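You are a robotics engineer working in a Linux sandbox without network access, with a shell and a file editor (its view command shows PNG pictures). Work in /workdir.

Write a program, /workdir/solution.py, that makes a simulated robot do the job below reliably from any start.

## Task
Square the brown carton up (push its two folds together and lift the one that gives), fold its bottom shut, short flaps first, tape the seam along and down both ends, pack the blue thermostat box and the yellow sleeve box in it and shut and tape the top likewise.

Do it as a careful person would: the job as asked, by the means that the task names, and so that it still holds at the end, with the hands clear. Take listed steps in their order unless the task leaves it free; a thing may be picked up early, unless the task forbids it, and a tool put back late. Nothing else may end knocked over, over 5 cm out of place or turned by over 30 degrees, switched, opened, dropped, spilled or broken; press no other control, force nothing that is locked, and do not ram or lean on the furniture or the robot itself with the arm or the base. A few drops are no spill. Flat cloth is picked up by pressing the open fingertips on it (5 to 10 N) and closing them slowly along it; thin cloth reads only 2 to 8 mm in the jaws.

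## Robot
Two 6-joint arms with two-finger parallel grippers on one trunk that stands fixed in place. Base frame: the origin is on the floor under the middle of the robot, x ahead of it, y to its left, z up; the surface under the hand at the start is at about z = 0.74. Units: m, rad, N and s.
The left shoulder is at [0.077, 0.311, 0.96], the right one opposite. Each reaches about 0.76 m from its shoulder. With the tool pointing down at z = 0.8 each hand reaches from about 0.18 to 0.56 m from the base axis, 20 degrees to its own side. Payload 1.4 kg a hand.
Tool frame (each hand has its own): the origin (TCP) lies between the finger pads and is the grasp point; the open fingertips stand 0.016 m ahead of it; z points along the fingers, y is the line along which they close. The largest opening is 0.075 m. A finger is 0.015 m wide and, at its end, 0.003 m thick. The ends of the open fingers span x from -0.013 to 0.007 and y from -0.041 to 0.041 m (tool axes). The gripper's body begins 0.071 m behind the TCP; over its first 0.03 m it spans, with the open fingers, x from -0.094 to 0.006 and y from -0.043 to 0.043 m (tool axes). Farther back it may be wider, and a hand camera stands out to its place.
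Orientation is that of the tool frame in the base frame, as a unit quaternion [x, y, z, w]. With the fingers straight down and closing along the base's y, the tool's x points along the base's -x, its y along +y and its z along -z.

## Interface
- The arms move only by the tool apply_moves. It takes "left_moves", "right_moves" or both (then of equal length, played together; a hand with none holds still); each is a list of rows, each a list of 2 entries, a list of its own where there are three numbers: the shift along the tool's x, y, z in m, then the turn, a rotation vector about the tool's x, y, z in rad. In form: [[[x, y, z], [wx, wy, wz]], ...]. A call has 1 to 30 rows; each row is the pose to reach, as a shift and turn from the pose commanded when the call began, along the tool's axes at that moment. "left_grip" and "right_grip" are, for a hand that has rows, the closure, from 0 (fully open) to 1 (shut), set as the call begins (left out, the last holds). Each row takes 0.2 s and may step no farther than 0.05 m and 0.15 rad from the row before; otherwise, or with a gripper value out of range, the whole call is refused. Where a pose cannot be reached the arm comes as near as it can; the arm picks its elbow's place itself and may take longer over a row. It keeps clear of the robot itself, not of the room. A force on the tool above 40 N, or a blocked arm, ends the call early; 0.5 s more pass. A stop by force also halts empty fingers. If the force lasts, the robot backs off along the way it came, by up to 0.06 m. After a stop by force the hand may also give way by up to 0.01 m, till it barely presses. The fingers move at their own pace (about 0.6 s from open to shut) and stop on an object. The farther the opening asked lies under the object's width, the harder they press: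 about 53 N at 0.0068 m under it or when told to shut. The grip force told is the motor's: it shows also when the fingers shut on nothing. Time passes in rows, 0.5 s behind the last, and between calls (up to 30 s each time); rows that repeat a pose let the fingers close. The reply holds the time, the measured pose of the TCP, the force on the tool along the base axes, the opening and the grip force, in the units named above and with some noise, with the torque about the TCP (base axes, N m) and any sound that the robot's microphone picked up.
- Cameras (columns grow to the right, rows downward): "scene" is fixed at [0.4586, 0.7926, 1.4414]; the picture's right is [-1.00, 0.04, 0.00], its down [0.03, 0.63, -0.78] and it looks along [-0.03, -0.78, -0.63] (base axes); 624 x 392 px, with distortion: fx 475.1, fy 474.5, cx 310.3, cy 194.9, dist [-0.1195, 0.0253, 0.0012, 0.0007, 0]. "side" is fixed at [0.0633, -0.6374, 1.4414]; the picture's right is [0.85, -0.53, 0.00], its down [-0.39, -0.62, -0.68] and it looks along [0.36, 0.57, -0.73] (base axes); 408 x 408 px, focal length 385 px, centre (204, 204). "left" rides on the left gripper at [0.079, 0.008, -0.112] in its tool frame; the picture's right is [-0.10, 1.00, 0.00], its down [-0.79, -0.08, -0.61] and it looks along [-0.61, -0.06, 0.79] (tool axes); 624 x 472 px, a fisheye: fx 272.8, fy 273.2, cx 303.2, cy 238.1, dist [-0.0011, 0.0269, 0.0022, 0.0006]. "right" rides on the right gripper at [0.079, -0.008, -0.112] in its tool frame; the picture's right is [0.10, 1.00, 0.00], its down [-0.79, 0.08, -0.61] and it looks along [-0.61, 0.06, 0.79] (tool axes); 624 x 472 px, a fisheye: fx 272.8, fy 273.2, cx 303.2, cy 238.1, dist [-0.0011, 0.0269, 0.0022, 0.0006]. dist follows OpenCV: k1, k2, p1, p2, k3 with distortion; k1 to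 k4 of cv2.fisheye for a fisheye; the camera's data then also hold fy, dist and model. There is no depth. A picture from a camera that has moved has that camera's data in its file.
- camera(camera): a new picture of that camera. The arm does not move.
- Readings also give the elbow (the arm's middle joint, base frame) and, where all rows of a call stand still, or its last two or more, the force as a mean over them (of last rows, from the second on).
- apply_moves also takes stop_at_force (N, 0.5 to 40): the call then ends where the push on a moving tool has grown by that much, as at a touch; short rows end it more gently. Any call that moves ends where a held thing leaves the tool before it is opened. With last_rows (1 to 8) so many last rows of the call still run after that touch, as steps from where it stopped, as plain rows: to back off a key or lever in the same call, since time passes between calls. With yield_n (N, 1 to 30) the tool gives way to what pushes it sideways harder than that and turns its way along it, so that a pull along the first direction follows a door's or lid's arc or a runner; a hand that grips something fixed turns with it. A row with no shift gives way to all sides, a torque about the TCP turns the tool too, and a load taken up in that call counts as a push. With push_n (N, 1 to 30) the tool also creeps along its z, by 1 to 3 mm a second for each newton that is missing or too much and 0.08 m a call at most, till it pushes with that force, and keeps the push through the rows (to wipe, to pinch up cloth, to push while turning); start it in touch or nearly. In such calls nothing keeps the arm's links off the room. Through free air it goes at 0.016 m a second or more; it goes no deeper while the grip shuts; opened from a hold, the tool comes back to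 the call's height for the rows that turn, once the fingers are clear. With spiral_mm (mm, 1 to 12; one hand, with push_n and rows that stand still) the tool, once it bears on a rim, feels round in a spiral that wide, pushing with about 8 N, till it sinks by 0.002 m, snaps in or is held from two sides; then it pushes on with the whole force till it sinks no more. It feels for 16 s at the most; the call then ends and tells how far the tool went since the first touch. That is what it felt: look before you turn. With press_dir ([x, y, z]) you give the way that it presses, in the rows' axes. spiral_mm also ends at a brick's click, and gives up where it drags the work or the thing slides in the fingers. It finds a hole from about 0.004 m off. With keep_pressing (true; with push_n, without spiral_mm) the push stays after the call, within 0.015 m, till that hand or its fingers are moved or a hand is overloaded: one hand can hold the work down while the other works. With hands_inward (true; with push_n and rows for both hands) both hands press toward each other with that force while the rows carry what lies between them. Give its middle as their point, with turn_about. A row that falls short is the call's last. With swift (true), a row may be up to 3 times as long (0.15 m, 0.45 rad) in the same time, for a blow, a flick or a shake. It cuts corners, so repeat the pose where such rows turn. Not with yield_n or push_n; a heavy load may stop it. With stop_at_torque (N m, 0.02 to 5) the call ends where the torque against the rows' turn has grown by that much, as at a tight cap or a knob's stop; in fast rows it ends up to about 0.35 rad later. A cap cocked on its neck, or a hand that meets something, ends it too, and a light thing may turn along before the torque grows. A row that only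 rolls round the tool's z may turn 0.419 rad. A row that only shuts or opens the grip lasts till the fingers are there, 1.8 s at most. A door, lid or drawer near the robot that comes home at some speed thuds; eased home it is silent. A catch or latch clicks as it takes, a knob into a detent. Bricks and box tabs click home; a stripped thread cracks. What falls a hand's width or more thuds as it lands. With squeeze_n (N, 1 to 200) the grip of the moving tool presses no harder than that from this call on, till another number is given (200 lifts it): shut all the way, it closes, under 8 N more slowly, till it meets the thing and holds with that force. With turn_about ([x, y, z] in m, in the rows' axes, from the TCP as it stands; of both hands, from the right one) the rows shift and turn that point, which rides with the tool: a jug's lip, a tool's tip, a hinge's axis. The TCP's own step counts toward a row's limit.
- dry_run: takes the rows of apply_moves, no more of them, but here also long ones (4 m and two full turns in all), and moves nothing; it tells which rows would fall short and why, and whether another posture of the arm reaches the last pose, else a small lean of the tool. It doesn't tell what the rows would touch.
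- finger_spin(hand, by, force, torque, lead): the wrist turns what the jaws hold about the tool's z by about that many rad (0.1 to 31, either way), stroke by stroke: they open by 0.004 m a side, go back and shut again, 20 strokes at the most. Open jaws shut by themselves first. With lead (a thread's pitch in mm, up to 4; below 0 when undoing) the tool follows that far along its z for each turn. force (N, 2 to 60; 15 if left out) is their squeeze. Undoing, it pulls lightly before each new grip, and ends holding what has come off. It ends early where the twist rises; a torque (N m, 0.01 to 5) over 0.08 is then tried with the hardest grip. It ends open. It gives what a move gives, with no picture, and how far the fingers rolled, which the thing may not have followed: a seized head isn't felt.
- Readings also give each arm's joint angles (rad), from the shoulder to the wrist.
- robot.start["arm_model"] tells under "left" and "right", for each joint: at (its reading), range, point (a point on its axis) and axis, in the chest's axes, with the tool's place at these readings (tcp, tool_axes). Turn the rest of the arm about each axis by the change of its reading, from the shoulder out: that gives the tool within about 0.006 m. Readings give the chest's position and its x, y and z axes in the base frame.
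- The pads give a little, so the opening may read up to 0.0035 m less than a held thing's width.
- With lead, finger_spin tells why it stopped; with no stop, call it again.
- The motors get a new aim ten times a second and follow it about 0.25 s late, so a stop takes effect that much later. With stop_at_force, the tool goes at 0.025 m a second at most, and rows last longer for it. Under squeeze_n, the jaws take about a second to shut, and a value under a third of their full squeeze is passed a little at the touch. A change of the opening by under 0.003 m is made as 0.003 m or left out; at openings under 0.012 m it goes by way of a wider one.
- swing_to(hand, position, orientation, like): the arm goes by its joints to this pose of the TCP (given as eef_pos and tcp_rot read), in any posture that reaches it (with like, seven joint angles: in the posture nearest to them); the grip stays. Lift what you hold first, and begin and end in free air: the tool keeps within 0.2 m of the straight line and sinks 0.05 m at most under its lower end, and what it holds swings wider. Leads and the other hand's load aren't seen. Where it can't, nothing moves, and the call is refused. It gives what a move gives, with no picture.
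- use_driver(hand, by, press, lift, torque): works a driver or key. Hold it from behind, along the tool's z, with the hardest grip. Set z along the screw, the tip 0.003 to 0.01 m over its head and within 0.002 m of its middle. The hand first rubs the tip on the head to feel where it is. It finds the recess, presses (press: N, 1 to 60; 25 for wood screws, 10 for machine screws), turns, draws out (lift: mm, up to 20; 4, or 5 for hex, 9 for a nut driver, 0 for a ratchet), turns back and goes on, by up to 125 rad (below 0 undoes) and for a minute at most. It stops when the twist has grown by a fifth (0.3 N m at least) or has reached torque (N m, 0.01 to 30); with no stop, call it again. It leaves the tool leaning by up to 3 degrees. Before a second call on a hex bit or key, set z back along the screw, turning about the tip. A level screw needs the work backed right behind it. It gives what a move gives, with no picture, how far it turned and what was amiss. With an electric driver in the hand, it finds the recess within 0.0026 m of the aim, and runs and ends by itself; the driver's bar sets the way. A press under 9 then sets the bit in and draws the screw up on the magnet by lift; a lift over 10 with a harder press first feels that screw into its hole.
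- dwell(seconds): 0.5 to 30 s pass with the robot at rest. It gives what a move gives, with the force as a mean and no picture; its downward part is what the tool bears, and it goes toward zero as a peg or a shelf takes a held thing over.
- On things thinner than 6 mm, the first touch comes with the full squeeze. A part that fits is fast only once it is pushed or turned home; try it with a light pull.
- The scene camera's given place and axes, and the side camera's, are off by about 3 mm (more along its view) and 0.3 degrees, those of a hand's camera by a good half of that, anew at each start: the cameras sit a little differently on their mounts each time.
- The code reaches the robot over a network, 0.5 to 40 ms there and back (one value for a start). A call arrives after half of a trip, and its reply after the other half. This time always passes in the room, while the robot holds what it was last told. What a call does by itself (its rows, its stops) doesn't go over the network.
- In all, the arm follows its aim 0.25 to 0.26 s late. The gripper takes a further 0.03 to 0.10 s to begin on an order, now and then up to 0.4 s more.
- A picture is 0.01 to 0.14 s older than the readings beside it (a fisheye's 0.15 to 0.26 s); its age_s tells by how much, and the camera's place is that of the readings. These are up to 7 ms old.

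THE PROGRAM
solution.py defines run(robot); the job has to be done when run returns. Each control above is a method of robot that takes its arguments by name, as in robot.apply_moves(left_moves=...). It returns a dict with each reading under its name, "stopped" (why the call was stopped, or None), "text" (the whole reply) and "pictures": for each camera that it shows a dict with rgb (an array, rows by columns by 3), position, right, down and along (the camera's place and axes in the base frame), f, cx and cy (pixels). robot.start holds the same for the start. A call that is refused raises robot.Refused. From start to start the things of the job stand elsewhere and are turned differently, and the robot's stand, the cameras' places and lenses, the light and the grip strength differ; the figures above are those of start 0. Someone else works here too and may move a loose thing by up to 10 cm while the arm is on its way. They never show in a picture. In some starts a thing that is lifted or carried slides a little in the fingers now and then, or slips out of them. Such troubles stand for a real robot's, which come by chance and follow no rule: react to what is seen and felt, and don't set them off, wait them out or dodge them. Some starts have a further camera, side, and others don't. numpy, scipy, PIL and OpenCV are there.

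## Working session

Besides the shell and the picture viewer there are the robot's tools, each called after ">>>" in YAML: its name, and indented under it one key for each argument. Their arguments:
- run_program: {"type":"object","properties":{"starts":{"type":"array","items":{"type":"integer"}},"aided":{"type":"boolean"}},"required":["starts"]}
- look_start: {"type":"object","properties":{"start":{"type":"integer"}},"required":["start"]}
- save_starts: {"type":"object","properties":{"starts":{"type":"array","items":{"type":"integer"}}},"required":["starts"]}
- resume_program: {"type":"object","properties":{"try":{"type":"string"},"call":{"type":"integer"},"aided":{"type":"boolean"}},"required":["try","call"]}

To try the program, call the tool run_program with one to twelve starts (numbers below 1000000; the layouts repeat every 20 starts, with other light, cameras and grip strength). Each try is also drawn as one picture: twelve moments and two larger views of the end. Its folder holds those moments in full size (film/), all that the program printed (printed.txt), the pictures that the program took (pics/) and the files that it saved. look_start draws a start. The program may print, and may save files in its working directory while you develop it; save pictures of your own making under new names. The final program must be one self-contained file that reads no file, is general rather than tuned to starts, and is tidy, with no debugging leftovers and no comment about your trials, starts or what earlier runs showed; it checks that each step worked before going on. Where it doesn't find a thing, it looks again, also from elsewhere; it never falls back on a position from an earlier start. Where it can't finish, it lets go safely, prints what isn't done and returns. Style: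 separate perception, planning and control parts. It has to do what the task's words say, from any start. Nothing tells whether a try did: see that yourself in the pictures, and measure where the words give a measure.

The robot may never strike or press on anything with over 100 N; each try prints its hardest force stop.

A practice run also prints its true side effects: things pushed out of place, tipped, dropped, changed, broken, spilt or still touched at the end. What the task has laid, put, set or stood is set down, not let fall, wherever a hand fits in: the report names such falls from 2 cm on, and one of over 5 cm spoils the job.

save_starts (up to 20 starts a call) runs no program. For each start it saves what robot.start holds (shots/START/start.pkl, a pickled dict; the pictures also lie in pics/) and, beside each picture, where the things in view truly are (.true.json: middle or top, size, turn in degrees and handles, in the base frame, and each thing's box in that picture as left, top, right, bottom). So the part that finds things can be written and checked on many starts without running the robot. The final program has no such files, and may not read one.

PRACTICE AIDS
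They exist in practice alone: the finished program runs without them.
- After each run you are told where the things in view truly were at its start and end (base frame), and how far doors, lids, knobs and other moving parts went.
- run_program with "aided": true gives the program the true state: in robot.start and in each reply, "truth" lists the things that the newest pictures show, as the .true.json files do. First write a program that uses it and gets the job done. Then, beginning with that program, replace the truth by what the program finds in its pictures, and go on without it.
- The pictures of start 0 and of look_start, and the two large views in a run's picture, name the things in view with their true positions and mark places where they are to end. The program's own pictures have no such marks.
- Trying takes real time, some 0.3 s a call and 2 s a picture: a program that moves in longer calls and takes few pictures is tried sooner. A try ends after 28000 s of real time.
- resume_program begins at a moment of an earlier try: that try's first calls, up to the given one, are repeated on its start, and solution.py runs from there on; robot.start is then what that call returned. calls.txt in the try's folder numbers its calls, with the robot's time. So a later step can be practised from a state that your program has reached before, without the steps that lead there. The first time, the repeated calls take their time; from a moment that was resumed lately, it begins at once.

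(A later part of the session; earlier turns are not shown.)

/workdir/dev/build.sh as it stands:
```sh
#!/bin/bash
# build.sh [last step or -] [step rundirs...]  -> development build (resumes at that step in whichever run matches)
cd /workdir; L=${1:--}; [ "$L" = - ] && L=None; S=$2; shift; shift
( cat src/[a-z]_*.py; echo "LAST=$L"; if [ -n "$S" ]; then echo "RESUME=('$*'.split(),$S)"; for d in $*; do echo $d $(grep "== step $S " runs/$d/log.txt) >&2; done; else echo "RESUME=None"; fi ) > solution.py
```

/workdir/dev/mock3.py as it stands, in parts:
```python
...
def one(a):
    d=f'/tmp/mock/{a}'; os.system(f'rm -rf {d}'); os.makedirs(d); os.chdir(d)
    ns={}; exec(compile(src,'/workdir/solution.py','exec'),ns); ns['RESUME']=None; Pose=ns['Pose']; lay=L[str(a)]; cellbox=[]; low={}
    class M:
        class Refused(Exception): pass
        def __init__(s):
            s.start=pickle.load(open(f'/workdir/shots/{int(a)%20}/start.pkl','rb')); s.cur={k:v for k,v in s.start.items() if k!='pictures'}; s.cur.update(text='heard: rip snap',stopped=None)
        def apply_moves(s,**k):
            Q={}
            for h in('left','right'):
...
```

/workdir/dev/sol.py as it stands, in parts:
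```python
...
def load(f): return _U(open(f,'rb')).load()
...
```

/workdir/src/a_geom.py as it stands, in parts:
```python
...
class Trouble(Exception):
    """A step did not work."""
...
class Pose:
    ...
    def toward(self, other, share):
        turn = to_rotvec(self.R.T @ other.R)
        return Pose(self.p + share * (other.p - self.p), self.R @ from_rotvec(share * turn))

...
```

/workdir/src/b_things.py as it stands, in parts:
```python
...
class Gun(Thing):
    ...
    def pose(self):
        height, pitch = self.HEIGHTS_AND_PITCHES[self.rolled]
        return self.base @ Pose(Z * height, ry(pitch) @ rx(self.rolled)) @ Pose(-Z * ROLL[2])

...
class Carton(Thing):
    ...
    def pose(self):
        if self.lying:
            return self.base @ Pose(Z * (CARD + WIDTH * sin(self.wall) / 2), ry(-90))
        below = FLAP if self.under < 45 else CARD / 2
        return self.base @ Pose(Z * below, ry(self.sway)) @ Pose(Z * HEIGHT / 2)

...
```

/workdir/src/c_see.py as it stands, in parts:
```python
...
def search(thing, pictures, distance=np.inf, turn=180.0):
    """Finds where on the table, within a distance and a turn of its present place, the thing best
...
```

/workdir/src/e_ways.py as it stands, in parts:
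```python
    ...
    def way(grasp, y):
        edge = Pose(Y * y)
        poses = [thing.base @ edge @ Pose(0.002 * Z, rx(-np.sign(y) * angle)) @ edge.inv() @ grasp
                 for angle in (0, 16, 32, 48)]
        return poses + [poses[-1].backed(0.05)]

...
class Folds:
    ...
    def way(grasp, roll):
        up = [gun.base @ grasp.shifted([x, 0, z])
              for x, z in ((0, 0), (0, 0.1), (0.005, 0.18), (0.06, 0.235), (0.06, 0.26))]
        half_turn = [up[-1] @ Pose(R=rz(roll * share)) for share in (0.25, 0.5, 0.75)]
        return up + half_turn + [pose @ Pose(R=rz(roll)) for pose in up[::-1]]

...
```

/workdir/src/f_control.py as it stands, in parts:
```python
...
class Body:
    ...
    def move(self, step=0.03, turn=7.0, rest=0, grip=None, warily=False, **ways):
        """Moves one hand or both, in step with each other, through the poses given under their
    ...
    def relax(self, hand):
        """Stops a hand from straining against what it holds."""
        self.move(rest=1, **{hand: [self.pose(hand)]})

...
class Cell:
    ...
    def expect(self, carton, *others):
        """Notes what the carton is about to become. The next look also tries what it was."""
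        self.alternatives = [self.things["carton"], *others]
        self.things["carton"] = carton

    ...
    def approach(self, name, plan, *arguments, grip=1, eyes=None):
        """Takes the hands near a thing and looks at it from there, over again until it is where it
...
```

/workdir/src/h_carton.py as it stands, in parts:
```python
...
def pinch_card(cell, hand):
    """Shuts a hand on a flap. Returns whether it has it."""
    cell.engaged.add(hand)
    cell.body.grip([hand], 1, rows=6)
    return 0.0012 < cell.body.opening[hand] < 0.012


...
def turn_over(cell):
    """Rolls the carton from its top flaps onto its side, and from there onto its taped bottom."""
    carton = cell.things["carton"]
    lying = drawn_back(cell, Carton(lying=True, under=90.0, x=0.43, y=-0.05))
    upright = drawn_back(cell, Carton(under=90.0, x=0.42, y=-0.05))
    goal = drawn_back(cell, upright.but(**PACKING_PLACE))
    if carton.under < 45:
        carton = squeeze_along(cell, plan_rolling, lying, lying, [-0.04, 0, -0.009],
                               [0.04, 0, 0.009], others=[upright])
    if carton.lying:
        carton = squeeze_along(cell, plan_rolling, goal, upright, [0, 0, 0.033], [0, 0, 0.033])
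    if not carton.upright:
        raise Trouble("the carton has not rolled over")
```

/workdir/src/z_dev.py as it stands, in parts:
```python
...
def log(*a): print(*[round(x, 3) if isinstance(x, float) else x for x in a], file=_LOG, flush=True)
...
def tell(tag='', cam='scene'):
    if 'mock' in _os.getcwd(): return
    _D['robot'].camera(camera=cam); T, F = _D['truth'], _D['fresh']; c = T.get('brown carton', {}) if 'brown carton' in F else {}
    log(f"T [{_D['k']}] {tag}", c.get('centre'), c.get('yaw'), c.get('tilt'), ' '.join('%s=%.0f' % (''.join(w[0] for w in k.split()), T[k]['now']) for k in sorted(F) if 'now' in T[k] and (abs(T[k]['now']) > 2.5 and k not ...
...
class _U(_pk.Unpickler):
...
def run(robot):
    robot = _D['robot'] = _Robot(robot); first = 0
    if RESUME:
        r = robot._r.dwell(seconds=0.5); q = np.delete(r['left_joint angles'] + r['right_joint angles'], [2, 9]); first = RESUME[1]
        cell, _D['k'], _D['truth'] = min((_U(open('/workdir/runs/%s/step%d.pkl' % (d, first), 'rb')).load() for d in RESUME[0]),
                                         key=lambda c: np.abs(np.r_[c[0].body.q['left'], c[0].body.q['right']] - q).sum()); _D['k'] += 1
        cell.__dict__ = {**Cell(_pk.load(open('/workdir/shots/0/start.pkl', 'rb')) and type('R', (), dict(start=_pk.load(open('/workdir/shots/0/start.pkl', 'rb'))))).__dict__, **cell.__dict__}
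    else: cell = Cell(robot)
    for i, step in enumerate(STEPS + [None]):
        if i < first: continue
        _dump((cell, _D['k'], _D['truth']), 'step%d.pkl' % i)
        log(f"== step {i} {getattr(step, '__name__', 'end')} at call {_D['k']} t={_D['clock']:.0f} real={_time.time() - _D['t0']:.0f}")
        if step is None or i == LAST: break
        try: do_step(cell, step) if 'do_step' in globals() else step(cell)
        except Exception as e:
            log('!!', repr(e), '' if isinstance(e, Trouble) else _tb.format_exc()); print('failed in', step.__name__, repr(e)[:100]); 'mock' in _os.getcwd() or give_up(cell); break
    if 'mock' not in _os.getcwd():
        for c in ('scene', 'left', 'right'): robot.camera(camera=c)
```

```bash
cd /workdir && grep -n -E "leaflet|== step|carton" runs/105_start4004/log.txt | cut -c1-220; sed -n 155,200p src/b_things.py; sed -n 1,70p src/g_steps.py; sed -n 205,300p src/e_ways.py
```

```text
1:== step 0 survey at call 0 t=0 real=0
2:leaflet 0.49 -0.121 0.054 [0.723 0.649]
3:== step 1 calibrate at call 2 t=0 real=1
5:# [5] fit1 carton q=1.00 sc51/51 si62/62 x=0.319 y=-0.247 yaw=6 sd3.8  n[-3  0  0] f[-4  0  0] l[-3  0  0] r[-3  0  0] | 
13:# [18] fit2 carton q=0.99 sc51/51 si62/62 ri107/108 ri98/100 ri93/97 ri78/79 ri83/83 sc58/58 x=0.319 y=-0.247 yaw=6 sd2.3  n[-3  0  0] f[-4  0  0] l[-3  0  0] r[-4  0  0] | 
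16:# [21] fit3 carton q=1.00 sc58/58 si62/62 x=0.318 y=-0.247 yaw=6 sd3.8  n[-3  0  0] f[-4  0  0] l[-3  0  0] r[-4  0  0] | 
23:# [33] fit4 carton q=0.98 sc58/58 si62/62 le78/79 le90/91 le80/80 le99/107 le73/78 sc58/58 x=0.319 y=-0.247 yaw=6 sd0.5  n[-3  0  0] f[-4  0  0] l[-3  0  0] r[-3  0  0] | 
25:== step 2 find_things at call 33 t=60 real=44
28:leaflet 0.49 -0.121 -0.01 [0.725 0.    0.699 0.341]
32:== step 3 clear_the_table at call 39 t=70 real=52
64:== step 4 slide_into_place at call 68 t=119 real=95
65:choose open the carton  0.026
66:choose slide the carton  0.033
67:choose slide the carton  0.027
70:# [73] fit14 carton q=0.92 sc47/51 le67/78 ri69/70 x=0.320 y=-0.245 yaw=6 sd2.2  n[-2  2  0] f[-2  1  0] l[-2  1  0] r[-2  1  0] | 
71:choose slide the carton  0.033
72:choose slide the carton  0.028
76:# [79] fit15 carton q=0.92 sc47/47 le65/75 ri72/77 x=0.345 y=-0.167 yaw=2 sd2.2  n[-2  1  0] f[-2  1  0] l[-2  1  0] r[-1  2  0] | 
77:== step 5 square_up at call 79 t=135 real=112
78:choose open the carton  0.026
81:# [84] fit16 carton q=0.99 sc55/55 le66/67 ri72/72 x=0.344 y=-0.167 yaw=1 sd2.0  n[-2  1  0] f[-3  1  0] l[-2  1  0] r[-2  2  0] | 
94:# [95] fit17 carton q=0.89 sc53/53 le63/72 ri67/81 x=0.343 y=-0.152 yaw=1 wall=37 sd3.1  n[-2  1  0] f[-3  1  0] l[-2  1  0] r[-2  1  1] | lw=37
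98:# [101] fit18 carton q=0.92 sc58/58 le75/84 ri76/86 x=0.349 y=-0.186 yaw=1 wall=30 sd1.9  n[-2  1  0] f[-2  2  0] l[-1  1  0] r[-2  1  0] | lw=30
101:# [106] fit19 carton q=0.85 sc56/56 le64/77 ri71/92 x=0.349 y=-0.187 yaw=1 wall=30 sd2.1  n[-2  0  0] f[-2  1  0] l[-2  0  0] r[-2  0  0] | lw=30
108:# [115] fit20 carton q=0.89 sc57/57 le81/93 ri74/89 x=0.351 y=-0.147 yaw=1 wall=66 sd1.8  n[-2  2  0] f[-1  2  0] l[-1  2  0] r[-1  2  0] | lw=66
109:== step 6 stand_bottom_up at call 115 t=185 real=172
                + [self.grasp(52), self.grasp(42), self.grasp(105, 1, -0.07)]
                + [self.grasp(120, 1, -0.08), self.grasp(132, 1, -0.095)])

    def tipping_edges(self):
        return [np.sign(self.rolled) * ROLL[2]]


class Leaflet(Thing):
    """The instruction board, leaning back from its foot. It is known by its brown drawings."""

    name, colour = "leaflet", "card"
    DRAWINGS = ((0.152, 0.195, 0.07, 0.05), (0.05, 0.195, 0.08, 0.03), (-0.15, 0.242, 0.06, 0.025),
                (0.057, 0.087, 0.06, 0.02), (-0.043, 0.075, 0.075, 0.05),
                (-0.145, 0.067, 0.085, 0.062))
    BLANKS = [(0, y, z) for y in np.linspace(-0.19, 0.19, 9) for z in (0.015, 0.14, 0.285)]

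    @property
    def board(self):
        return self.base @ Pose(R=ry(28))

    def blocks(self):
        return [Block(self.board @ Pose([0, y, z]), [0.001, width, height])
                for y, z, width, height in self.DRAWINGS]

    def solids(self):
        return [Block(self.board @ Pose([0.01, 0, 0.152]), [0.024, 0.42, 0.304]),
                Block(self.base @ Pose([0.135, 0, 0.07]), [0.12, 0.42, 0.14])]

    def probes(self):
        points, signs = super().probes()
        blanks = self.base.inv() @ self.board @ self.BLANKS
        return np.vstack([points, blanks]), np.concatenate([signs, -np.ones(len(blanks))])


LENGTH, WIDTH, HEIGHT, FLAP, CARD = 0.21, 0.15, 0.101, 0.075, 0.0036
FLAPS = ("near", "left", "far", "right")


class Carton(Thing):
    """The tube of four walls with its flaps.

    Its own frame has x across, y along the seam and z along the tube, toward the four flaps that
    are being worked on. These are named as seen from the robot and bent inward by so many degrees;
    'under' is the bend of the four at the other end. 'wall' is 90 when it is square. It lies with
    its z toward the robot, or stands.
    """


# ---------------------------------------------------------------------------------------------
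# Steps: getting ready
# ---------------------------------------------------------------------------------------------

def survey(cell):
    """Finds the carton and the leaflet from the fixed cameras, with the arms aside if need be."""
    for attempt in range(3):
        pictures = cell.eyes.take(*cell.eyes.fixed, *HANDS[:2 * attempt])
        carton, scores = search(FLAT, pictures, turn=60)
        if scores.max() > 0.7:
            break
        if attempt == 0:
            cell.rest(*HANDS)
        else:
            cell.travel("right", Pose([0.3, -0.3, 1.05], ry(-25) @ DOWN))
    else:
        raise Trouble("the carton is not to be seen")
    cell.things["carton"] = carton
    find_leaflet(cell, pictures)


def find_leaflet(cell, pictures):
    cell.screen(pictures, "leaflet")
    leaflet, scores = search(Leaflet(), pictures, turn=45)
    if scores.max() > 0.55:
        cell.things["leaflet"] = leaflet
        log("leaflet", leaflet.x, leaflet.y, leaflet.yaw, scores) #dev


def calibrate(cell):
    """Learns how each arm truly stands, by looking at the flat carton in several postures."""
    body, eyes, doubts = cell.body, cell.eyes, Thing.doubts
    for hand in ("right", "left"):
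        cell.rest(OTHER[hand])
        pictures = eyes.take(*eyes.fixed)
        carton = cell.measure([cell.things["carton"]], pictures)
        if hand == "right" or (carton and carton.moved_from(cell.things["carton"]) > 0.015):
            cell.things["carton"], doubts = carton or cell.things["carton"], Thing.doubts
        carton = cell.things["carton"]
        postures, _ = viewpoints(cell.room(hand), eyes.mounts[hand], carton.pose.p,
                                 far=0.45 if hand == "left" else 0.36, steepness=32)
        for q in spread_out(postures, body.q[hand], 5):
            cell.travel(hand, q)
            pictures += eyes.take(hand)
            pictures[-1].doubt = (0.0012, 0.2)
        pictures += eyes.take("scene")
        cell.screen(pictures, "carton")
        fit = Calibration(hand, carton, doubts, pictures)
        log_fit(fit); log("cal", hand, fit.arm.offsets / DEG, (fit.arm.base - IDEAL[hand].base) * 1e3, fit.arm.mount_error * [1e3, 1e3, 1e3, 1, 1, 1]) #dev
        if fit.quality < 0.7 or (fit.match < 0.4 * fit.seen - 5).any():
            raise Trouble("the pictures of the carton do not agree")
        body.arms[hand], cell.things["carton"] = fit.arm, fit.thing
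        doubts = {"x": 0.0005, "y": 0.0005, "yaw": 0.15}


def find_things(cell):
    """Finds the boxes and the tape gun. The calibrated cameras look where the fixed ones point."""
    cell.rest("right")
    left_half, right_half = on_table(0.46, 0.05, 0), on_table(0.44, -0.6, 0)
    pictures = cell.view("left", left_half.p, [0.33, 0.15, 1.1], near=0.33, far=0.45)
    pictures += cell.view("right", right_half.p, [0.33, -0.55, 1.05], near=0.3, far=0.42)
    pictures += cell.eyes.take(*cell.eyes.fixed)
    find_leaflet(cell, pictures)
    wanted = [(Box(name=name, colour=colour).at(left_half), 90) for name, colour in BOXES.items()]
    for thing, turn in wanted + [(Gun().at(right_half), 180)]:
        cell.screen(pictures, thing.name)
        thing = search(thing, pictures, turn=turn)[0]
        hand = "left" if thing.y > -0.2 else "right"
def plan_opening(_cell, carton):
    folds = Folds(carton)
    return {"left": folds.left(out=0.025).raised(0.04),
            "right": folds.right(carton.wall, out=0.025).raised(0.035)}, folds


def plan_creasing_walls(_cell, carton):
    folds = Folds(carton)
    return {"left": folds.left(out=0.025).raised(0.02),
            "right": folds.astride(carton.wall, out=0.06).raised(0.02)}, folds


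STANDING_PLACES = [Carton(x=0.345, y=-0.08, yaw=9), Carton(x=0.345, y=-0.1, yaw=6)]
EDGE_GRIPS = [Pose([0, along, 0.06], rx(skew) @ frame(-Z, side * Y))
              for skew, along, side in product((30, 15, 0, 45), (0.035, 0), (-1, 1))]


def tipping(carton, goal, first_bend, grip):
    """The right hand's poses that take the lying carton by its upper flap and stand it up."""
    edge = np.array([-WIDTH * sin(carton.wall) / 2 - CARD, 0, -HEIGHT / 2 - FLAP])
    hinge = carton.pose.inv() @ carton.hinge("far")
    poses = []
    for angle, bend in zip((0, 20, 45, 60, 75, 90), (first_bend, first_bend - 17, 0, 0, -3, -5)):
        share = min(angle / 60, 1)
        R = rz(carton.yaw + share * (goal.yaw - carton.yaw)) @ ry(angle - 90)
        foot = (1 - share) * (carton.pose @ edge) + share * (goal.pose @ edge)
        poses.append(Pose(foot - R @ edge, R) @ hinge @ Pose(R=ry(bend)) @ grip)
    low = poses[0].raised(0.012 - 0.06 * sin(first_bend))
    return [low.shifted(-0.04 * carton.base.R[:, 0]), low] + poses


def plan_standing_up(cell, carton):
    wide, shut = cell.rooms("carton", opening=OPEN), cell.rooms("carton")
    goals = [place.sheared(carton.wall, "far") for place in STANDING_PLACES]
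    goal, way = choose(
        ((goal, tipping(carton, goal, bend, grip))
         for goal, bend, grip in product(goals, (32, 45, 55), EDGE_GRIPS)),
        lambda o: min(ease(wide, {"right": o[1][:3]}), ease(shut, {"right": o[1][3:]})),
        "stand the carton up", 0.022)
    return {"right": way[0]}, (goal, way)


def plan_drawing_in(cell, carton):
    rooms = cell.rooms("carton", opening=OPEN)
    goal = carton.at(STANDING_PLACES[0].sheared(carton.wall, "far").base)
    first, last = (c.flap("far", carton.far) for c in (carton, goal))
    grips = [Pose(grip.p, ry(-lean) @ grip.R) for lean in (0, 12) for grip in EDGE_GRIPS]
    way = choose(([(first @ grip).backed(0.05), first @ grip, last @ grip] for grip in grips),
                 lambda w: ease(rooms, {"right": w}), "take the far flap", 0.015, -0.005)
    return {"right": way[0]}, (goal, way)


def truing_way(carton, goal, style):
    """The left fingertip's poses that push the near wall along until the walls are at the goal."""
    def push(wall, out=0.0):
        point = carton.sheared(wall, "far").walls()["left"][1] @ [0.005 + out, 0.05, 0.03]
        return tip_at(point, carton.base.R @ frame(heading(*style), -X))

    return [push(carton.wall, 0.035)] + [push(wall) for wall in np.linspace(carton.wall, goal, 6)]


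def plan_truing(cell, carton):
    if carton.lying:
        raise Trouble("the carton has not stood up")
    rooms, held = cell.rooms("carton"), [cell.body.pose("right")] * 7
    style = choose(product((-80, -65, -50), (35, 25, 45)),
                   lambda s: ease(rooms, {"left": truing_way(carton, 110, s), "right": held}),
                   "square the carton")
    return {"left": truing_way(carton, 90, style)[0]}, style


PACKING_PLACE = {"x": 0.365, "y": -0.005, "yaw": 20.0}


def between_tips(hand, pivot, yaw, pitch, force=0.0, out=0.0):
    """A fingertip on the carton's end wall, on the line along the seam through a pivot."""
    outward = rz(yaw) @ Y * SIDE[hand]
    R = rz(yaw) @ ry(-pitch) @ frame([0, -SIDE[hand], -1], -X)
    return pressing(pivot + outward * (LENGTH / 2 + 0.004 + out), R, -force * outward)


def squeezing_way(hand, stages):
    """A hand's poses that squeeze the carton, take it through stages (pivot, yaw, pitch) and let
    it go."""
    way = [between_tips(hand, *stages[0], 0, out) for out in (0.035, 0.005)]
    for a, b in zip(stages, stages[1:]):
        way += [between_tips(hand, *[u + share * (v - u) for u, v in zip(a, b)], 7)
                for share in (0, 0.33, 0.67)]
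    return way + [between_tips(hand, *stages[-1], force, out)
                  for force, out in ((7, 0), (0, 0.003), (0, 0.035))]


def plan_squeezing(cell, options):
    """Each hand picks its own from these lists of stages."""
    rooms = cell.rooms("carton")
    return from_first({hand: choose((squeezing_way(hand, stages) for stages in options),
```

```bash
cd /workdir && ls runs/103_start4004/pics | grep scene.png | tr '\n' ' '; dev/sheet runs/103_start4004 120 330 scene
```

```text
000_scene.png 001_scene.png 004_scene.png 022_scene.png 024_scene.png 040_scene.png 046_scene.png 049_scene.png 062_scene.png 067_scene.png 080_scene.png 085_scene.png 092_scene.png 097_scene.png 113_scene.png 119_scene.png 124_scene.png 132_scene.png 136_scene.png 146_scene.png 150_scene.png 155_scene.png 162_scene.png 167_scene.png 172_scene.png 178_scene.png 187_scene.png 193_scene.png 203_scene.png 218_scene.png 221_scene.png 225_scene.png 228_scene.png 238_scene.png 241_scene.png 245_scene.png 250_scene.png 279_scene.png 286_scene.png 291_scene.png 299_scene.png 304_scene.png 311_scene.png 316_scene.png 325_scene.png 331_scene.png 335_scene.png 341_scene.png 351_scene.png 357_scene.png 367_scene.png 379_scene.png 384_scene.png 396_scene.png 401_scene.png 413_scene.png 418_scene.png 430_scene.png 435_scene.png 447_scene.png 452_scene.png 466_scene.png 470_scene.png 480_scene.png 29
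```

View /workdir/v/a.png

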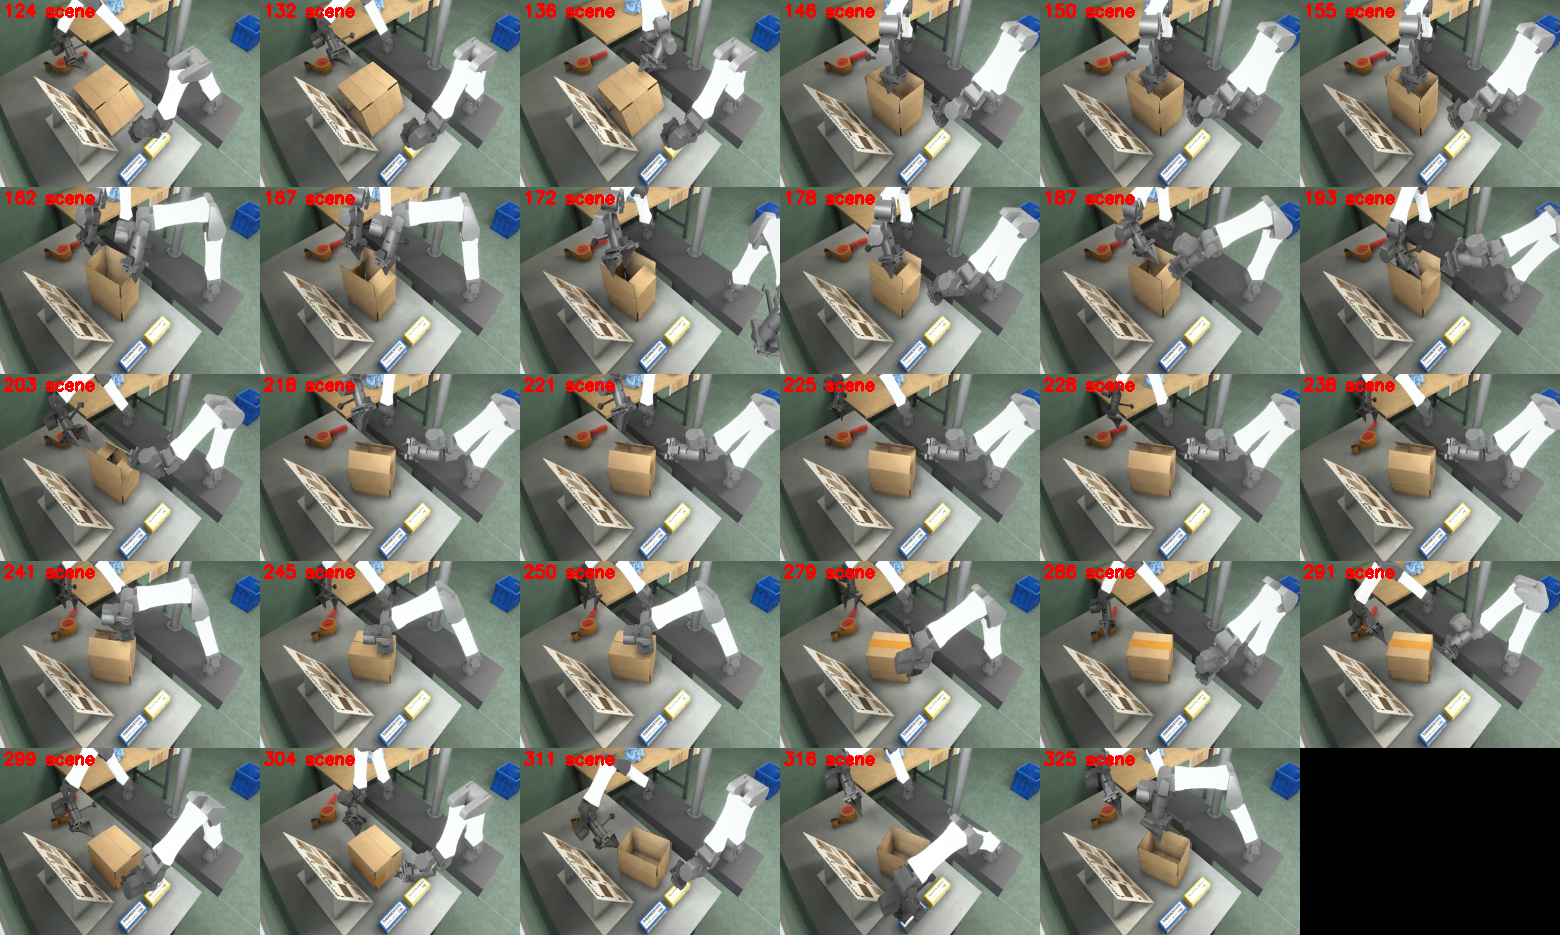

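```bash
cd /workdir && python - <<'E'
import glob,re,os,cv2,numpy as np
ds=[d for d in sorted(glob.glob('runs/*_start*')) if int(re.search(r'start(\d+)',d)[1])%20==4 and int(os.path.basename(d)[:3])>=60]
print(ds)
ims=[]
for d in ds:
    fs=sorted(glob.glob(d+'/pics/*_scene.png'))
    if len(fs)<25: continue
    a,b=cv2.imread(fs[0]),cv2.imread(fs[-1])
    im=cv2.addWeighted(a,.5,b,.5,0)[130:,:400]; cv2.putText(im,os.path.basename(d),(3,16),0,.55,(0,0,255),2); ims.append(im)
while len(ims)%4: ims.append(ims[0]*0)
cv2.imwrite('v/a.png',np.vstack([np.hstack(ims[i:i+4]) for i in range(0,len(ims),4)]))
E
sed -n '/== step 6/,/== step 7/p' runs/102_start3024/log.txt | cut -c1-200
```

```text
['runs/065_start4', 'runs/078_start4', 'runs/079_start4', 'runs/087_start1004', 'runs/093_start2004', 'runs/094_start2024', 'runs/102_start3024', 'runs/103_start4004', 'runs/104_start4004', 'runs/105_start4004']
== step 6 stand_bottom_up at call 130 t=198 real=217
choose stand the carton up  0.011
 [131] t=207 r [ 0.226 -0.106  0.894] e[-1.  0. -1.] 0.5d F[2. 2. 0.] w0.075
# [133] fit23 carton q=0.91 sc47/52 ri81/89 x=0.352 y=-0.112 yaw=-2 wall=67 sd2.7  n[0 1 0] f[0 3 1] l[1 2 0] r[-1  2  1] | lw=66
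choose stand the carton up  0.011
 [134] t=210 r [ 0.267 -0.105  0.931] e[ 0. -0. -1.] 0.5d F[ 0. -0. -4.] w0.075
 [135] t=212 r [ 0.272 -0.107  0.937] e[ 5. -3.  4.] 2.1d F[-1.  1.  2.] w0.005
 [136] t=218 r [ 0.43  -0.028  0.992] e[20.  6. 15.] 6.6d F[-4. -2. 15.] w0.003
 [137] t=219 r [ 0.43  -0.028  0.992] e[20.  6. 15.] 6.6d F[-3. -2. 16.] w0.003
 [138] t=220 r [ 0.43  -0.026  0.995] e[1. 2. 4.] 0.7d F[4. 3. 9.] w0.003
T [139] stood [0.297, -0.039, 0.874] -81.0 94 bbf=16 btf=8 lw=71 rw=71
choose square the carton (-80, 35) 0.031
 [140] t=222 l [0.287 0.119 0.905] e[-0. -0.  1.] 0.5d F[ 3.  2. -0.] w0.000
# [143] fit24 carton q=0.88 sc35/49 le110/118 ri121/134 x=0.369 y=-0.050 yaw=9 near=-0 left=-1 far=22 right=-1 sway=4 wall=71 sd1.7  n[ 0  3 -4] f[-1  1 -4] l[ 0  2 -5] r[-1  2 -5] | bbf=16 btf=8 lw=7
choose square the carton (-80, 35) 0.031
 [144] t=224 l [0.312 0.116 0.908] e[-1. -1.  1.] 0.3d F[-4.  0.  0.] w0.000
# [147] fit25 carton q=0.87 sc34/48 le114/126 ri121/136 x=0.369 y=-0.050 yaw=9 near=-0 left=-1 far=23 right=-1 sway=4 wall=71 sd1.7  n[ 0  3 -4] f[ 0  1 -4] l[ 0  2 -5] r[ 0  2 -5] | bbf=16 btf=8 lw=7
choose square the carton (-80, 35) 0.031
 [148] t=229 l [0.304 0.03  0.906] e[-2.  1. -2.] 0.5d F[-3.  4.  1.] w0.000
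T [149] pushed 96 [0.298, -0.096, 0.875] -81.0 94 bbf=16 btf=8 lw=93 rw=93
 [150] t=231 l [0.31  0.109 0.907] e[ 1.  0. -0.] 0.6d F[-1. -2. -2.] w0.000
# [153] fit26 carton q=0.90 sc43/60 le115/122 ri130/138 x=0.368 y=-0.065 yaw=9 near=-0 left=-2 far=23 right=-1 sway=4 wall=83 sd1.8  n[ 0  4 -5] f[ 0  2 -5] l[-1  3 -5] r[ 1  3 -5] | bbf=16 btf=8 lw=8
 [154] t=235 l [0.305 0.022 0.907] e[-2.  2. -1.] 0.6d F[-3.  2.  2.] w0.000
T [155] pushed 100 [0.3, -0.104, 0.875] -81.0 94 bbf=16 btf=8 lw=96 rw=96
 [156] t=238 l [0.309 0.109 0.905] e[ 1. -0. -2.] 0.4d F[-1. -0. -3.] w0.000
# [159] fit27 carton q=0.91 sc43/60 le114/122 ri132/137 x=0.368 y=-0.065 yaw=9 near=-0 left=-2 far=23 right=-1 sway=4 wall=83 sd1.8  n[ 0  4 -5] f[ 0  2 -5] l[-1  3 -5] r[ 0  3 -5] | bbf=16 btf=8 lw=8
 [160] t=242 l [0.31  0.006 0.906] e[-4.  3. -2.] 0.9d F[-2.  2.  2.] w0.000
T [161] pushed 108 [0.307, -0.124, 0.874] -81.0 94 bbf=16 btf=8 lw=104 rw=104
 [162] t=246 l [0.309 0.11  0.908] e[-0.  0.  0.] 0.4d F[ 0.  0. -2.] w0.000
# [165] fit28 carton q=0.91 sc42/59 le112/119 ri133/137 x=0.368 y=-0.065 yaw=9 near=-0 left=-3 far=23 right=-0 sway=4 wall=83 sd1.8  n[ 0  4 -5] f[ 0  2 -5] l[-1  3 -5] r[ 0  3 -5] | bbf=16 btf=8 lw=8
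 [166] t=251 l [ 0.318 -0.01   0.905] e[-4.  2. -3.] 1.2d F[-4.  4.  0.] w0.000
T [167] pushed 116 [0.317, -0.144, 0.874] -81.0 94 bbf=16 btf=8 lbf=-4 lw=113 rw=113
 [168] t=255 l [0.308 0.109 0.906] e[-0. -1. -1.] 0.4d F[ 0. -0. -2.] w0.000
# [171] fit29 carton q=0.91 sc42/59 le114/120 ri133/137 x=0.368 y=-0.065 yaw=9 near=-0 left=-4 far=23 right=-0 sway=4 wall=83 sd1.8  n[ 0  4 -5] f[ 0  2 -5] l[-1  3 -5] r[ 0  3 -5] | bbf=16 btf=8 lw=8
 [172] t=256 r [ 0.43  -0.026  0.995] e[1. 0. 0.] 0.2d F[-4. -3. -3.] w0.029
 [173] t=258 r [ 0.422 -0.044  1.051] e[ 1.  0. -0.] 0.4d F[ 0.  1. -0.] w0.029
T [174] free [0.281, -0.073, 0.866] -80.0 90 lw=83 rw=83
== step 7 crease_short_flaps at call 174 t=258 real=308
```

View /workdir/v/a.png

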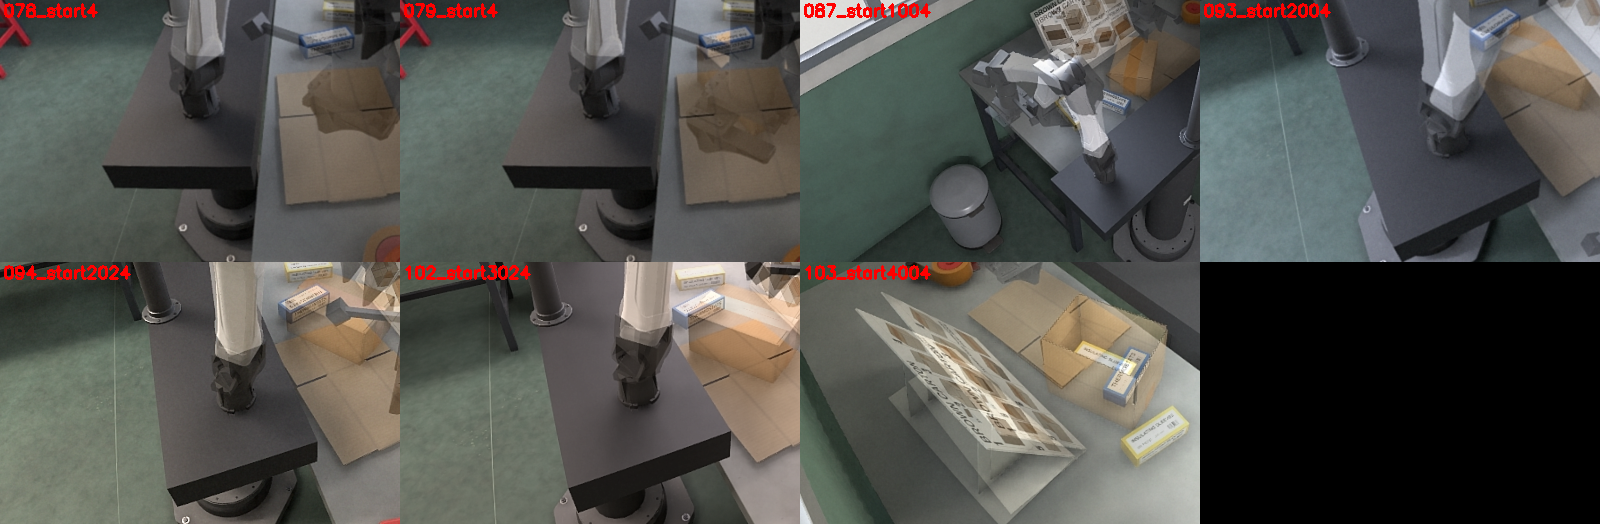

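```bash
cd /workdir && cat > dev/lf <<'E'
#!/usr/bin/env python3
# lf RUNDIRS : leaflet movement per step, flap bends before creasing, stand-up end
import sys,glob,os,re,numpy as np
os.makedirs('/tmp/mock',exist_ok=True); ds=[os.path.abspath(d) for d in sys.argv[1:]]; os.chdir('/tmp/mock')
exec(''.join(open(f).read() for f in sorted(glob.glob('/workdir/src/[a-z]_*.py'))))
for d in ds:
    o=os.path.basename(d)+' L%d'%(int(d.split('start')[1])%20); p0=None
    for i in range(18):
        f=d+'/step%d.pkl'%i
        if not os.path.exists(f): continue
        cell,k,T=_U(open(f,'rb')).load()
        if 'leaflet' in T:
            p=np.array(T['leaflet']['centre'])
            if p0 is None: o+=' leaf %.3f %.3f %.0f'%(*p[:2],T['leaflet']['yaw'])
            elif np.linalg.norm(p-p0)>.002: o+=' MOVED(step %d) %s'%(i-1,np.round((p-p0)[:2]*1e3))
            p0=p
        if i==12: o+=' tops '+' '.join('%s%.1f'%(n[0],T[n]['now']) for n in sorted(T) if 'top flap' in n)
    L=open(d+'/log.txt').read().split('\n')
    for j,l in enumerate(L):
        if 'stood' in l: o+=' | '+re.sub(r'.*\] e','e',L[j-2])+' '+l.split('stood')[1].split(']')[1]; break
    print(o)
E
chmod +x dev/lf; dev/lf runs/094* runs/095* runs/102* 2>&1 | cut -c1-220
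```

```text
094_start2012 L12 leaf 0.602 -0.258 -105 tops b1.3 f-0.1 l-0.6 r1.2 MOVED(step 14) [ 84. 261.] | e[10.  4.  7.] 3.5d F[-4. -2.  0.] w0.003  -81.0 90 bbf=10 lw=73 rw=73
094_start2013 L13 leaf 0.685 -0.221 -91 tops b1.2 f-0.4 l-1.4 r1.3 | e[ 7.  6. 10.] 3.2d F[-4. -3.  8.] w0.003  -81.0 90 bbf=10 lw=70 rw=70
094_start2014 L14 leaf 0.819 -0.350 -90 tops b1.3 f-0.1 l-1.2 r1.1 | e[6. 6. 8.] 2.8d F[-4. -2. 10.] w0.002  -81.0 90 bbf=8 lw=71 rw=71
094_start2015 L15 leaf 0.720 -0.270 -94 tops b1.3 f-0.5 l-1.1 r1.0 | e[ 5.  6. 10.] 3.1d F[-4. -2.  9.] w0.003  -82.0 90 bbf=9 lw=70 rw=70
094_start2016 L16 leaf 0.759 -0.255 -97 tops b1.3 f-0.1 l-1.3 r1.2 | e[ 9.  5. 11.] 3.9d F[-4. -1. 11.] w0.003  -81.0 90 bbf=10 btf=3 lw=66 rw=66
094_start2017 L17 leaf 0.819 -0.350 -90 tops b1.2 f-0.6 l-1.2 r1.0 | e[11.  9. 13.] 4.7d F[-5. -1. 12.] w0.003  -81.0 90 bbf=10 lw=70 rw=70
094_start2018 L18 leaf 0.669 -0.250 -90 tops b1.3 f-0.4 l-0.5 r1.1 | e[2. 3. 7.] 1.6d F[-5. -4.  6.] w0.003  -82.0 90 bbf=6 lw=78 rw=78
094_start2019 L19 leaf 0.773 -0.123 -98 tops b1.2 f-1.1 l-1.0 r1.1 | e[10.  7. 12.] 4.2d F[-4. -0. 11.] w0.003  -81.0 90 bbf=10 btf=3 lw=72 rw=72
094_start2024 L4 leaf 0.586 -0.114 -89 MOVED(step 6) [29.  3.] tops b1.3 f-1.3 l-0.4 r1.2 | e[8. 6. 5.] 3.0d F[-4. -3.  0.] w0.003  -81.0 90 bbf=9 lw=81 rw=81
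094_start2027 L7 leaf 0.832 -0.306 -89 tops b1.2 f-0.4 l-1.4 r1.2 | e[ 5.  4. 10.] 3.1d F[ 1. -2. 12.] w0.003  -81.0 90 bbf=8 btf=3 lw=68 rw=68
094_start2032 L12 leaf 0.602 -0.258 -105 MOVED(step 6) [2. 0.] tops b1.3 f-0.5 l-0.2 r1.2 | e[9. 3. 7.] 2.7d F[-4. -2.  5.] w0.003  -81.0 90 bbf=9 lw=75 rw=75
094_start2037 L17 leaf 0.819 -0.350 -90 tops b1.1 f-0.7 l-1.3 r1.0 | e[11. 10. 16.] 5.9d F[-4. -2.  6.] w0.003  -81.0 89 bbf=11 lw=68 rw=68
095_start2040 L0 leaf 0.754 -0.216 -107
095_start2041 L1 leaf 0.713 -0.307 -95
095_start2042 L2 leaf 0.756 -0.336 -101
095_start2043 L3 leaf 0.781 -0.445 -88 | e[ 7.  7. 12.] 5.0d F[-2. -0. 10.] w0.003  -81.0 90 bbf=11 lw=67 rw=67
095_start2045 L5 leaf 0.653 -0.277 -96 | e[ 8.  6. 11.] 3.6d F[-3. -2. 12.] w0.003  -82.0 90 bbf=9 lw=71 rw=71
095_start2047 L7 leaf 0.832 -0.306 -89 | e[3. 3. 8.] 2.3d F[-5. -2.  8.] w0.003  -81.0 90 bbf=8 btf=3 lw=68 rw=68
102_start3023 L3 leaf 0.781 -0.445 -88 tops b1.3 f-0.7 l-1.3 r0.7 | e[ 6.  6. 11.] 3.0d F[-2. -0. 12.] w0.003  -81.0 90 bbf=8 lw=67 rw=67
102_start3024 L4 leaf 0.586 -0.114 -89 MOVED(step 6) [23. -4.] tops b1.3 f-1.0 l-1.2 r-1.0 | e[20.  6. 15.] 6.6d F[-3. -2. 16.] w0.003  -81.0 94 bbf=16 btf=8 lw=71 rw=71
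102_start3025 L5 leaf 0.653 -0.277 -96 MOVED(step 6) [ 2. -1.] tops b1.3 f-0.5 l-1.3 r1.4 | e[10.  6. 11.] 3.9d F[-4. -2. 10.] w0.003  -81.0 90 bbf=10 lw=68 rw=68
102_start3026 L6 leaf 0.819 -0.250 -90 tops b1.3 f-1.3 l-1.4 r1.2 | e[ 4.  5. 10.] 2.7d F[-4. -2.  8.] w0.003  -81.0 90 bbf=8 lw=69 rw=69
102_start3027 L7 leaf 0.832 -0.306 -89 tops b1.2 f-0.2 l-1.4 r1.3 | e[ 7.  7. 11.] 3.4d F[-3. -2. 12.] w0.003  -81.0 90 bbf=9 btf=3 lw=69 rw=69
102_start3028 L8 leaf 0.835 -0.289 -88 tops b1.3 f-0.4 l-0.9 r1.0 | e[10.  8. 13.] 4.5d F[-4. -2. 12.] w0.002  -81.0 90 bbf=10 lw=71 rw=71
102_start3029 L9 leaf 0.819 -0.250 -90 tops b1.3 f-0.7 l-1.3 r1.4 | e[5. 4. 9.] 2.5d F[-4. -2.  8.] w0.003  -81.0 90 bbf=8 lw=68 rw=68
102_start3030 L10 leaf 0.710 -0.196 -93 tops b1.2 f-0.6 l-1.4 r1.3 | e[ 5.  7. 11.] 2.7d F[-5. -4.  7.] w0.003  -81.0 90 bbf=8 lw=68 rw=68
102_start3031 L11 leaf 0.769 -0.250 -90 tops b1.3 f-0.9 l-0.9 r1.2 | e[ 8.  6. 10.] 2.8d F[-3. -2.  9.] w0.003  -81.0 90 bbf=7 lw=72 rw=72
102_start3032 L12 leaf 0.602 -0.258 -105 tops b1.2 f-0.6 l-0.1 r1.2 | e[10.  6.  6.] 3.7d F[-3. -3.  1.] w0.003  -81.0 90 bbf=10 lw=76 rw=76
102_start3033 L13 leaf 0.685 -0.221 -91 tops b1.3 f-0.1 l-0.9 r1.3 | e[8. 5. 9.] 3.0d F[-3. -1. 11.] w0.003  -81.0 90 bbf=9 lw=72 rw=72
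102_start3034 L14 leaf 0.819 -0.350 -90 tops b1.3 f-0.4 l-1.3 r1.2 | e[11.  9. 12.] 4.4d F[ 1.  0. 16.] w0.003  -82.0 90 bbf=10 btf=3 lw=69 rw=69
```

```bash
cd /workdir && cat > src/x_exp.py <<'E'


def stand_up(cell):
    body = cell.body
    carton, (goal, way) = cell.approach("carton", plan_standing_up, grip=0)
    body.move(step=0.01, right=way[:3])
    if not pinch_card(cell, "right"):
        raise Trouble("the upper flap is not between the fingers")
    cell.expect(goal)
    tell('pinched')
    for a, b in zip(way[2:], way[3:]):
        for s in (.5, 1):
            body.move(step=0.012, turn=2.5, right=[a.toward(b, s)])
            tell('tip'); log('    leaflet', _D['truth']['leaflet']['centre'], 'z', body.pose('right').R[:, 2], 'x', body.pose('right').R[:, 0])
    body.relax("right")
    tell('stood')
E
dev/build.sh 7 6 105_start4004 102_start3024 094_start2024
```

```text
105_start4004 == step 6 stand_bottom_up at call 115 t=185 real=172
102_start3024 == step 6 stand_bottom_up at call 130 t=198 real=217
094_start2024 == step 6 stand_bottom_up at call 112 t=175 real=217
```

>>> resume_program:
  try: "105_start4004"
  call: 115
  aided: true

```text
start 4004: the program ran to its end; ended at 226 s after 49 calls; force stops 0; side effects: none; picture: runs/106_start4004/film.png
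truly, at the start (base frame, m): brown carton middle [0.314, -0.172, 0.742], turned -84.0 degrees; blue thermostat box middle [0.305, 0.028, 0.76], turned -161.0 degrees; brown carton inside top [0.27, -0.177, 0.818], turned -84.0 degrees; yellow sleeve box middle [0.371, 0.174, 0.76], turned 172.0 degrees; brown carton back top flap middle [0.418, -0.312, 0.751], turned to 0.0 degrees (shut 90.0, open 0.0); brown carton back wall middle [0.33, -0.321, 0.751], turned to 178.0 degrees (shut 90.0, open 0.0); brown carton front top flap middle [0.403, -0.163, 0.742], turned to 0.0 degrees (shut 90.0, open 0.0); brown carton left top flap middle [0.396, -0.133, 0.748], turned to 0.0 degrees (shut 90.0, open 0.0); brown carton left wall middle [0.311, -0.142, 0.748], turned to 2.0 degrees (shut 90.0, open 0.0); brown carton right top flap middle [0.417, -0.342, 0.744], turned to -0.0 degrees (shut 90.0, open 0.0); brown carton right wall middle [0.333, -0.351, 0.744], turned to 2.0 degrees (shut 90.0, open 0.0); brown carton back bottom flap middle [0.241, -0.33, 0.751], turned to 0.0 degrees (shut 90.0, open 0.0); brown carton front bottom flap middle [0.226, -0.181, 0.742], turned to 0.0 degrees (shut 90.0, open 0.0); brown carton left bottom flap middle [0.227, -0.151, 0.748], turned to 0.0 degrees (shut 90.0, open 0.0); brown carton right bottom flap middle [0.248, -0.36, 0.744], turned to -0.0 degrees (shut 90.0, open 0.0); leaflet middle [0.586, -0.114, 0.873], turned -89.0 degrees
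truly, at the end (base frame, m): brown carton middle [0.286, -0.124, 0.866], turned -81.0 degrees; blue thermostat box middle [0.496, 0.201, 0.76], turned -179.0 degrees; brown carton inside top [0.361, -0.112, 0.911], turned -81.0 degrees; yellow sleeve box middle [0.334, 0.204, 0.76], turned -180.0 degrees; brown carton left wall middle [0.345, -0.007, 0.866], turned to 89.2 degrees (shut 90.0, open 0.0); brown carton left bottom flap middle [0.345, -0.007, 0.951], turned to 0.0 degrees (shut 90.0, open 0.0); brown carton back bottom flap middle [0.437, -0.102, 0.955], turned to 0.6 degrees (shut 90.0, open 0.0); brown carton left top flap middle [0.345, -0.007, 0.782], turned to -0.9 degrees (shut 90.0, open 0.0); brown carton right bottom flap middle [0.379, -0.219, 0.951], turned to -1.5 degrees (shut 90.0, open 0.0); brown carton front bottom flap middle [0.286, -0.124, 0.955], turned to 0.5 degrees (shut 90.0, open 0.0); brown carton back wall middle [0.438, -0.102, 0.866], turned to 90.8 degrees (shut 90.0, open 0.0); brown carton right wall middle [0.379, -0.218, 0.866], turned to 89.2 degrees (shut 90.0, open 0.0); brown carton front top flap middle [0.286, -0.124, 0.778], turned to 0.5 degrees (shut 90.0, open 0.0); brown carton back top flap middle [0.437, -0.102, 0.778], turned to 0.7 degrees (shut 90.0, open 0.0); leaflet middle [0.591, -0.115, 0.873], turned -90.0 degrees; brown carton right top flap middle [0.378, -0.217, 0.782], turned to 1.4 degrees (shut 90.0, open 0.0)
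truly, parts that move: brown carton back top flap turns from 90 (shut) to 0 (open) degrees: 0 at the start, 0 to 1 on the way, 0.7 at the end; brown carton back wall turns from 90 (shut) to 0 (open) degrees: 178 at the start, 48.7 to 178 on the way, 90.8 at the end; brown carton front top flap turns from 90 (shut) to 0 (open) degrees: 0 at the start, -0.1 to 12.3 on the way, 0.5 at the end; brown carton left top flap turns from 90 (shut) to 0 (open) degrees: 0 at the start, -3.5 to 0.4 on the way, -0.9 at the end; brown carton left wall turns from 90 (shut) to 0 (open) degrees: 2 at the start, 2 to 131.3 on the way, 89.2 at the end; brown carton right top flap turns from 90 (shut) to 0 (open) degrees: -0 at the start, -0 to 1.9 on the way, 1.4 at the end; brown carton right wall turns from 90 (shut) to 0 (open) degrees: 2 at the start, 2 to 131.3 on the way, 89.2 at the end; brown carton back bottom flap turns from 90 (shut) to 0 (open) degrees: 0 at the start, -14.1 to 13.5 on the way, 0.6 at the end
```

```bash
cd /workdir && sed -n '1,/stood/p' runs/106_start4004/log.txt | cut -c1-170; dev/sheet runs/106_start4004 0 999 scene
```

```text
== step 6 stand_bottom_up at call 116 t=0 real=143
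choose stand the carton up  0.011
 [117] t=192 r [ 0.226 -0.179  0.894] e[-1.  0. -1.] 0.8d F[-1.  1.  2.] w0.075
# [119] fit1 carton q=0.91 sc55/55 ri79/93 x=0.351 y=-0.147 yaw=0 wall=67 sd2.3  n[-1  2  0] f[-1  3  0] l[0 3 0] r[-2  2  0] | lw=66
choose stand the carton up  0.011
 [120] t=195 r [ 0.265 -0.178  0.931] e[-1. -1. -1.] 0.3d F[-0.  0. -3.] w0.075
 [121] t=197 r [ 0.269 -0.18   0.936] e[ 3. -3.  3.] 1.7d F[-1.  1.  1.] w0.006
T [122] pinched [0.371, -0.107, 0.758] -91.0 10 bbf=-14 ftf=5 lw=58 rw=58
 [123] t=198 r [ 0.271 -0.17   0.965] e[ 7. -2.  5.] 2.5d F[ 0. -2. -2.] w0.004
T [124] tip [0.346, -0.088, 0.778] -91.0 20 bbf=-14 ftf=5 lw=55 rw=55
    leaflet [0.591, -0.115, 0.873] z [ 0.585  0.004 -0.811] x [ 0.008 -1.     0.001]
 [125] t=200 r [ 0.268 -0.16   0.991] e[ 6. -0.  6.] 2.6d F[-1. -2. -3.] w0.003
T [126] tip [0.305, -0.06, 0.807] -90.0 34 bbf=-12 ftf=5 lw=47 rw=47
    leaflet [0.591, -0.115, 0.873] z [ 0.566  0.011 -0.825] x [ 0.023 -1.     0.002]
 [127] t=201 r [ 0.264 -0.146  1.   ] e[ 2. -2.  3.] 0.7d F[ 1. -4. -1.] w0.003
T [128] tip [0.286, -0.046, 0.816] -88.0 39 bbf=-7 ftf=5 lw=47 rw=47
    leaflet [0.591, -0.115, 0.873] z [ 0.63   0.038 -0.776] x [ 0.055 -0.998 -0.004]
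 [129] t=202 r [ 0.262 -0.13   1.008] e[-1. -0. -0.] 0.5d F[ 0. -5. -2.] w0.003
T [130] tip [0.278, -0.049, 0.816] -86.0 38 bbf=-5 ftf=3 lw=56 rw=56
    leaflet [0.591, -0.115, 0.873] z [ 0.699  0.06  -0.713] x [ 0.083 -0.997 -0.003]
 [131] t=203 r [ 0.277 -0.12   1.016] e[ 4. -2.  4.] 2.4d F[-2. -4. -1.] w0.003
T [132] tip [0.28, -0.047, 0.821] -87.0 42 bbf=-5 ftf=5 lw=59 rw=59
    leaflet [0.591, -0.115, 0.873] z [ 0.633  0.05  -0.772] x [ 0.074 -0.997 -0.004]
 [133] t=205 r [ 0.292 -0.108  1.023] e[ 7. -2.  6.] 3.6d F[-2. -4.  0.] w0.003
T [134] tip [0.279, -0.041, 0.825] -87.0 45 bbf=-6 ftf=7 lw=61 rw=61
    leaflet [0.591, -0.115, 0.873] z [ 0.545  0.042 -0.837] x [ 0.076 -0.997 -0.001]
 [135] t=206 r [ 0.333 -0.107  1.023] e[14. -4. 13.] 6.2d F[-1. -4.  7.] w0.003
T [136] tip [0.295, -0.041, 0.839] -86.0 56 ftf=9 lw=60 rw=60
    leaflet [0.591, -0.115, 0.873] z [ 0.496  0.024 -0.868] x [ 0.076 -0.997  0.016]
 [137] t=207 r [ 0.372 -0.104  1.021] e[20. -5. 16.] 7.8d F[-2. -5.  9.] w0.003
T [138] tip [0.311, -0.04, 0.85] -86.0 66 bbf=7 ftf=10 ltf=-3 lw=60 rw=60
    leaflet [0.591, -0.115, 0.873] z [ 0.427 -0.001 -0.904] x [ 0.075 -0.996  0.037]
 [139] t=208 r [ 0.415 -0.101  1.01 ] e[31. -5. 19.] 10.4d F[ 0. -5. 11.] w0.003
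T [140] tip [0.331, -0.039, 0.858] -86.0 76 bbf=14 ftf=12 ltf=-4 lw=61 rbf=-4 rw=61
    leaflet [0.591, -0.115, 0.873] z [ 0.365 -0.016 -0.931] x [ 0.078 -0.996  0.048]
 [141] t=210 r [ 0.432 -0.098  0.994] e[15. -5. 18.] 6.3d F[-2. -1. 20.] w0.002
T [142] tip [0.312, -0.033, 0.866] -84.0 90 bbf=12 lw=57 rbf=-4 rw=57
    leaflet [0.591, -0.115, 0.873] z [ 0.191 -0.023 -0.981] x [ 0.104 -0.994  0.044]
 [143] t=210 r [ 0.434 -0.098  0.997] e[3. 0. 3.] 0.8d F[-5. -2. -1.] w0.002
T [144] stood [0.312, -0.033, 0.866] -84.0 90 bbf=11 lw=57 rbf=-4 rw=57
19
```

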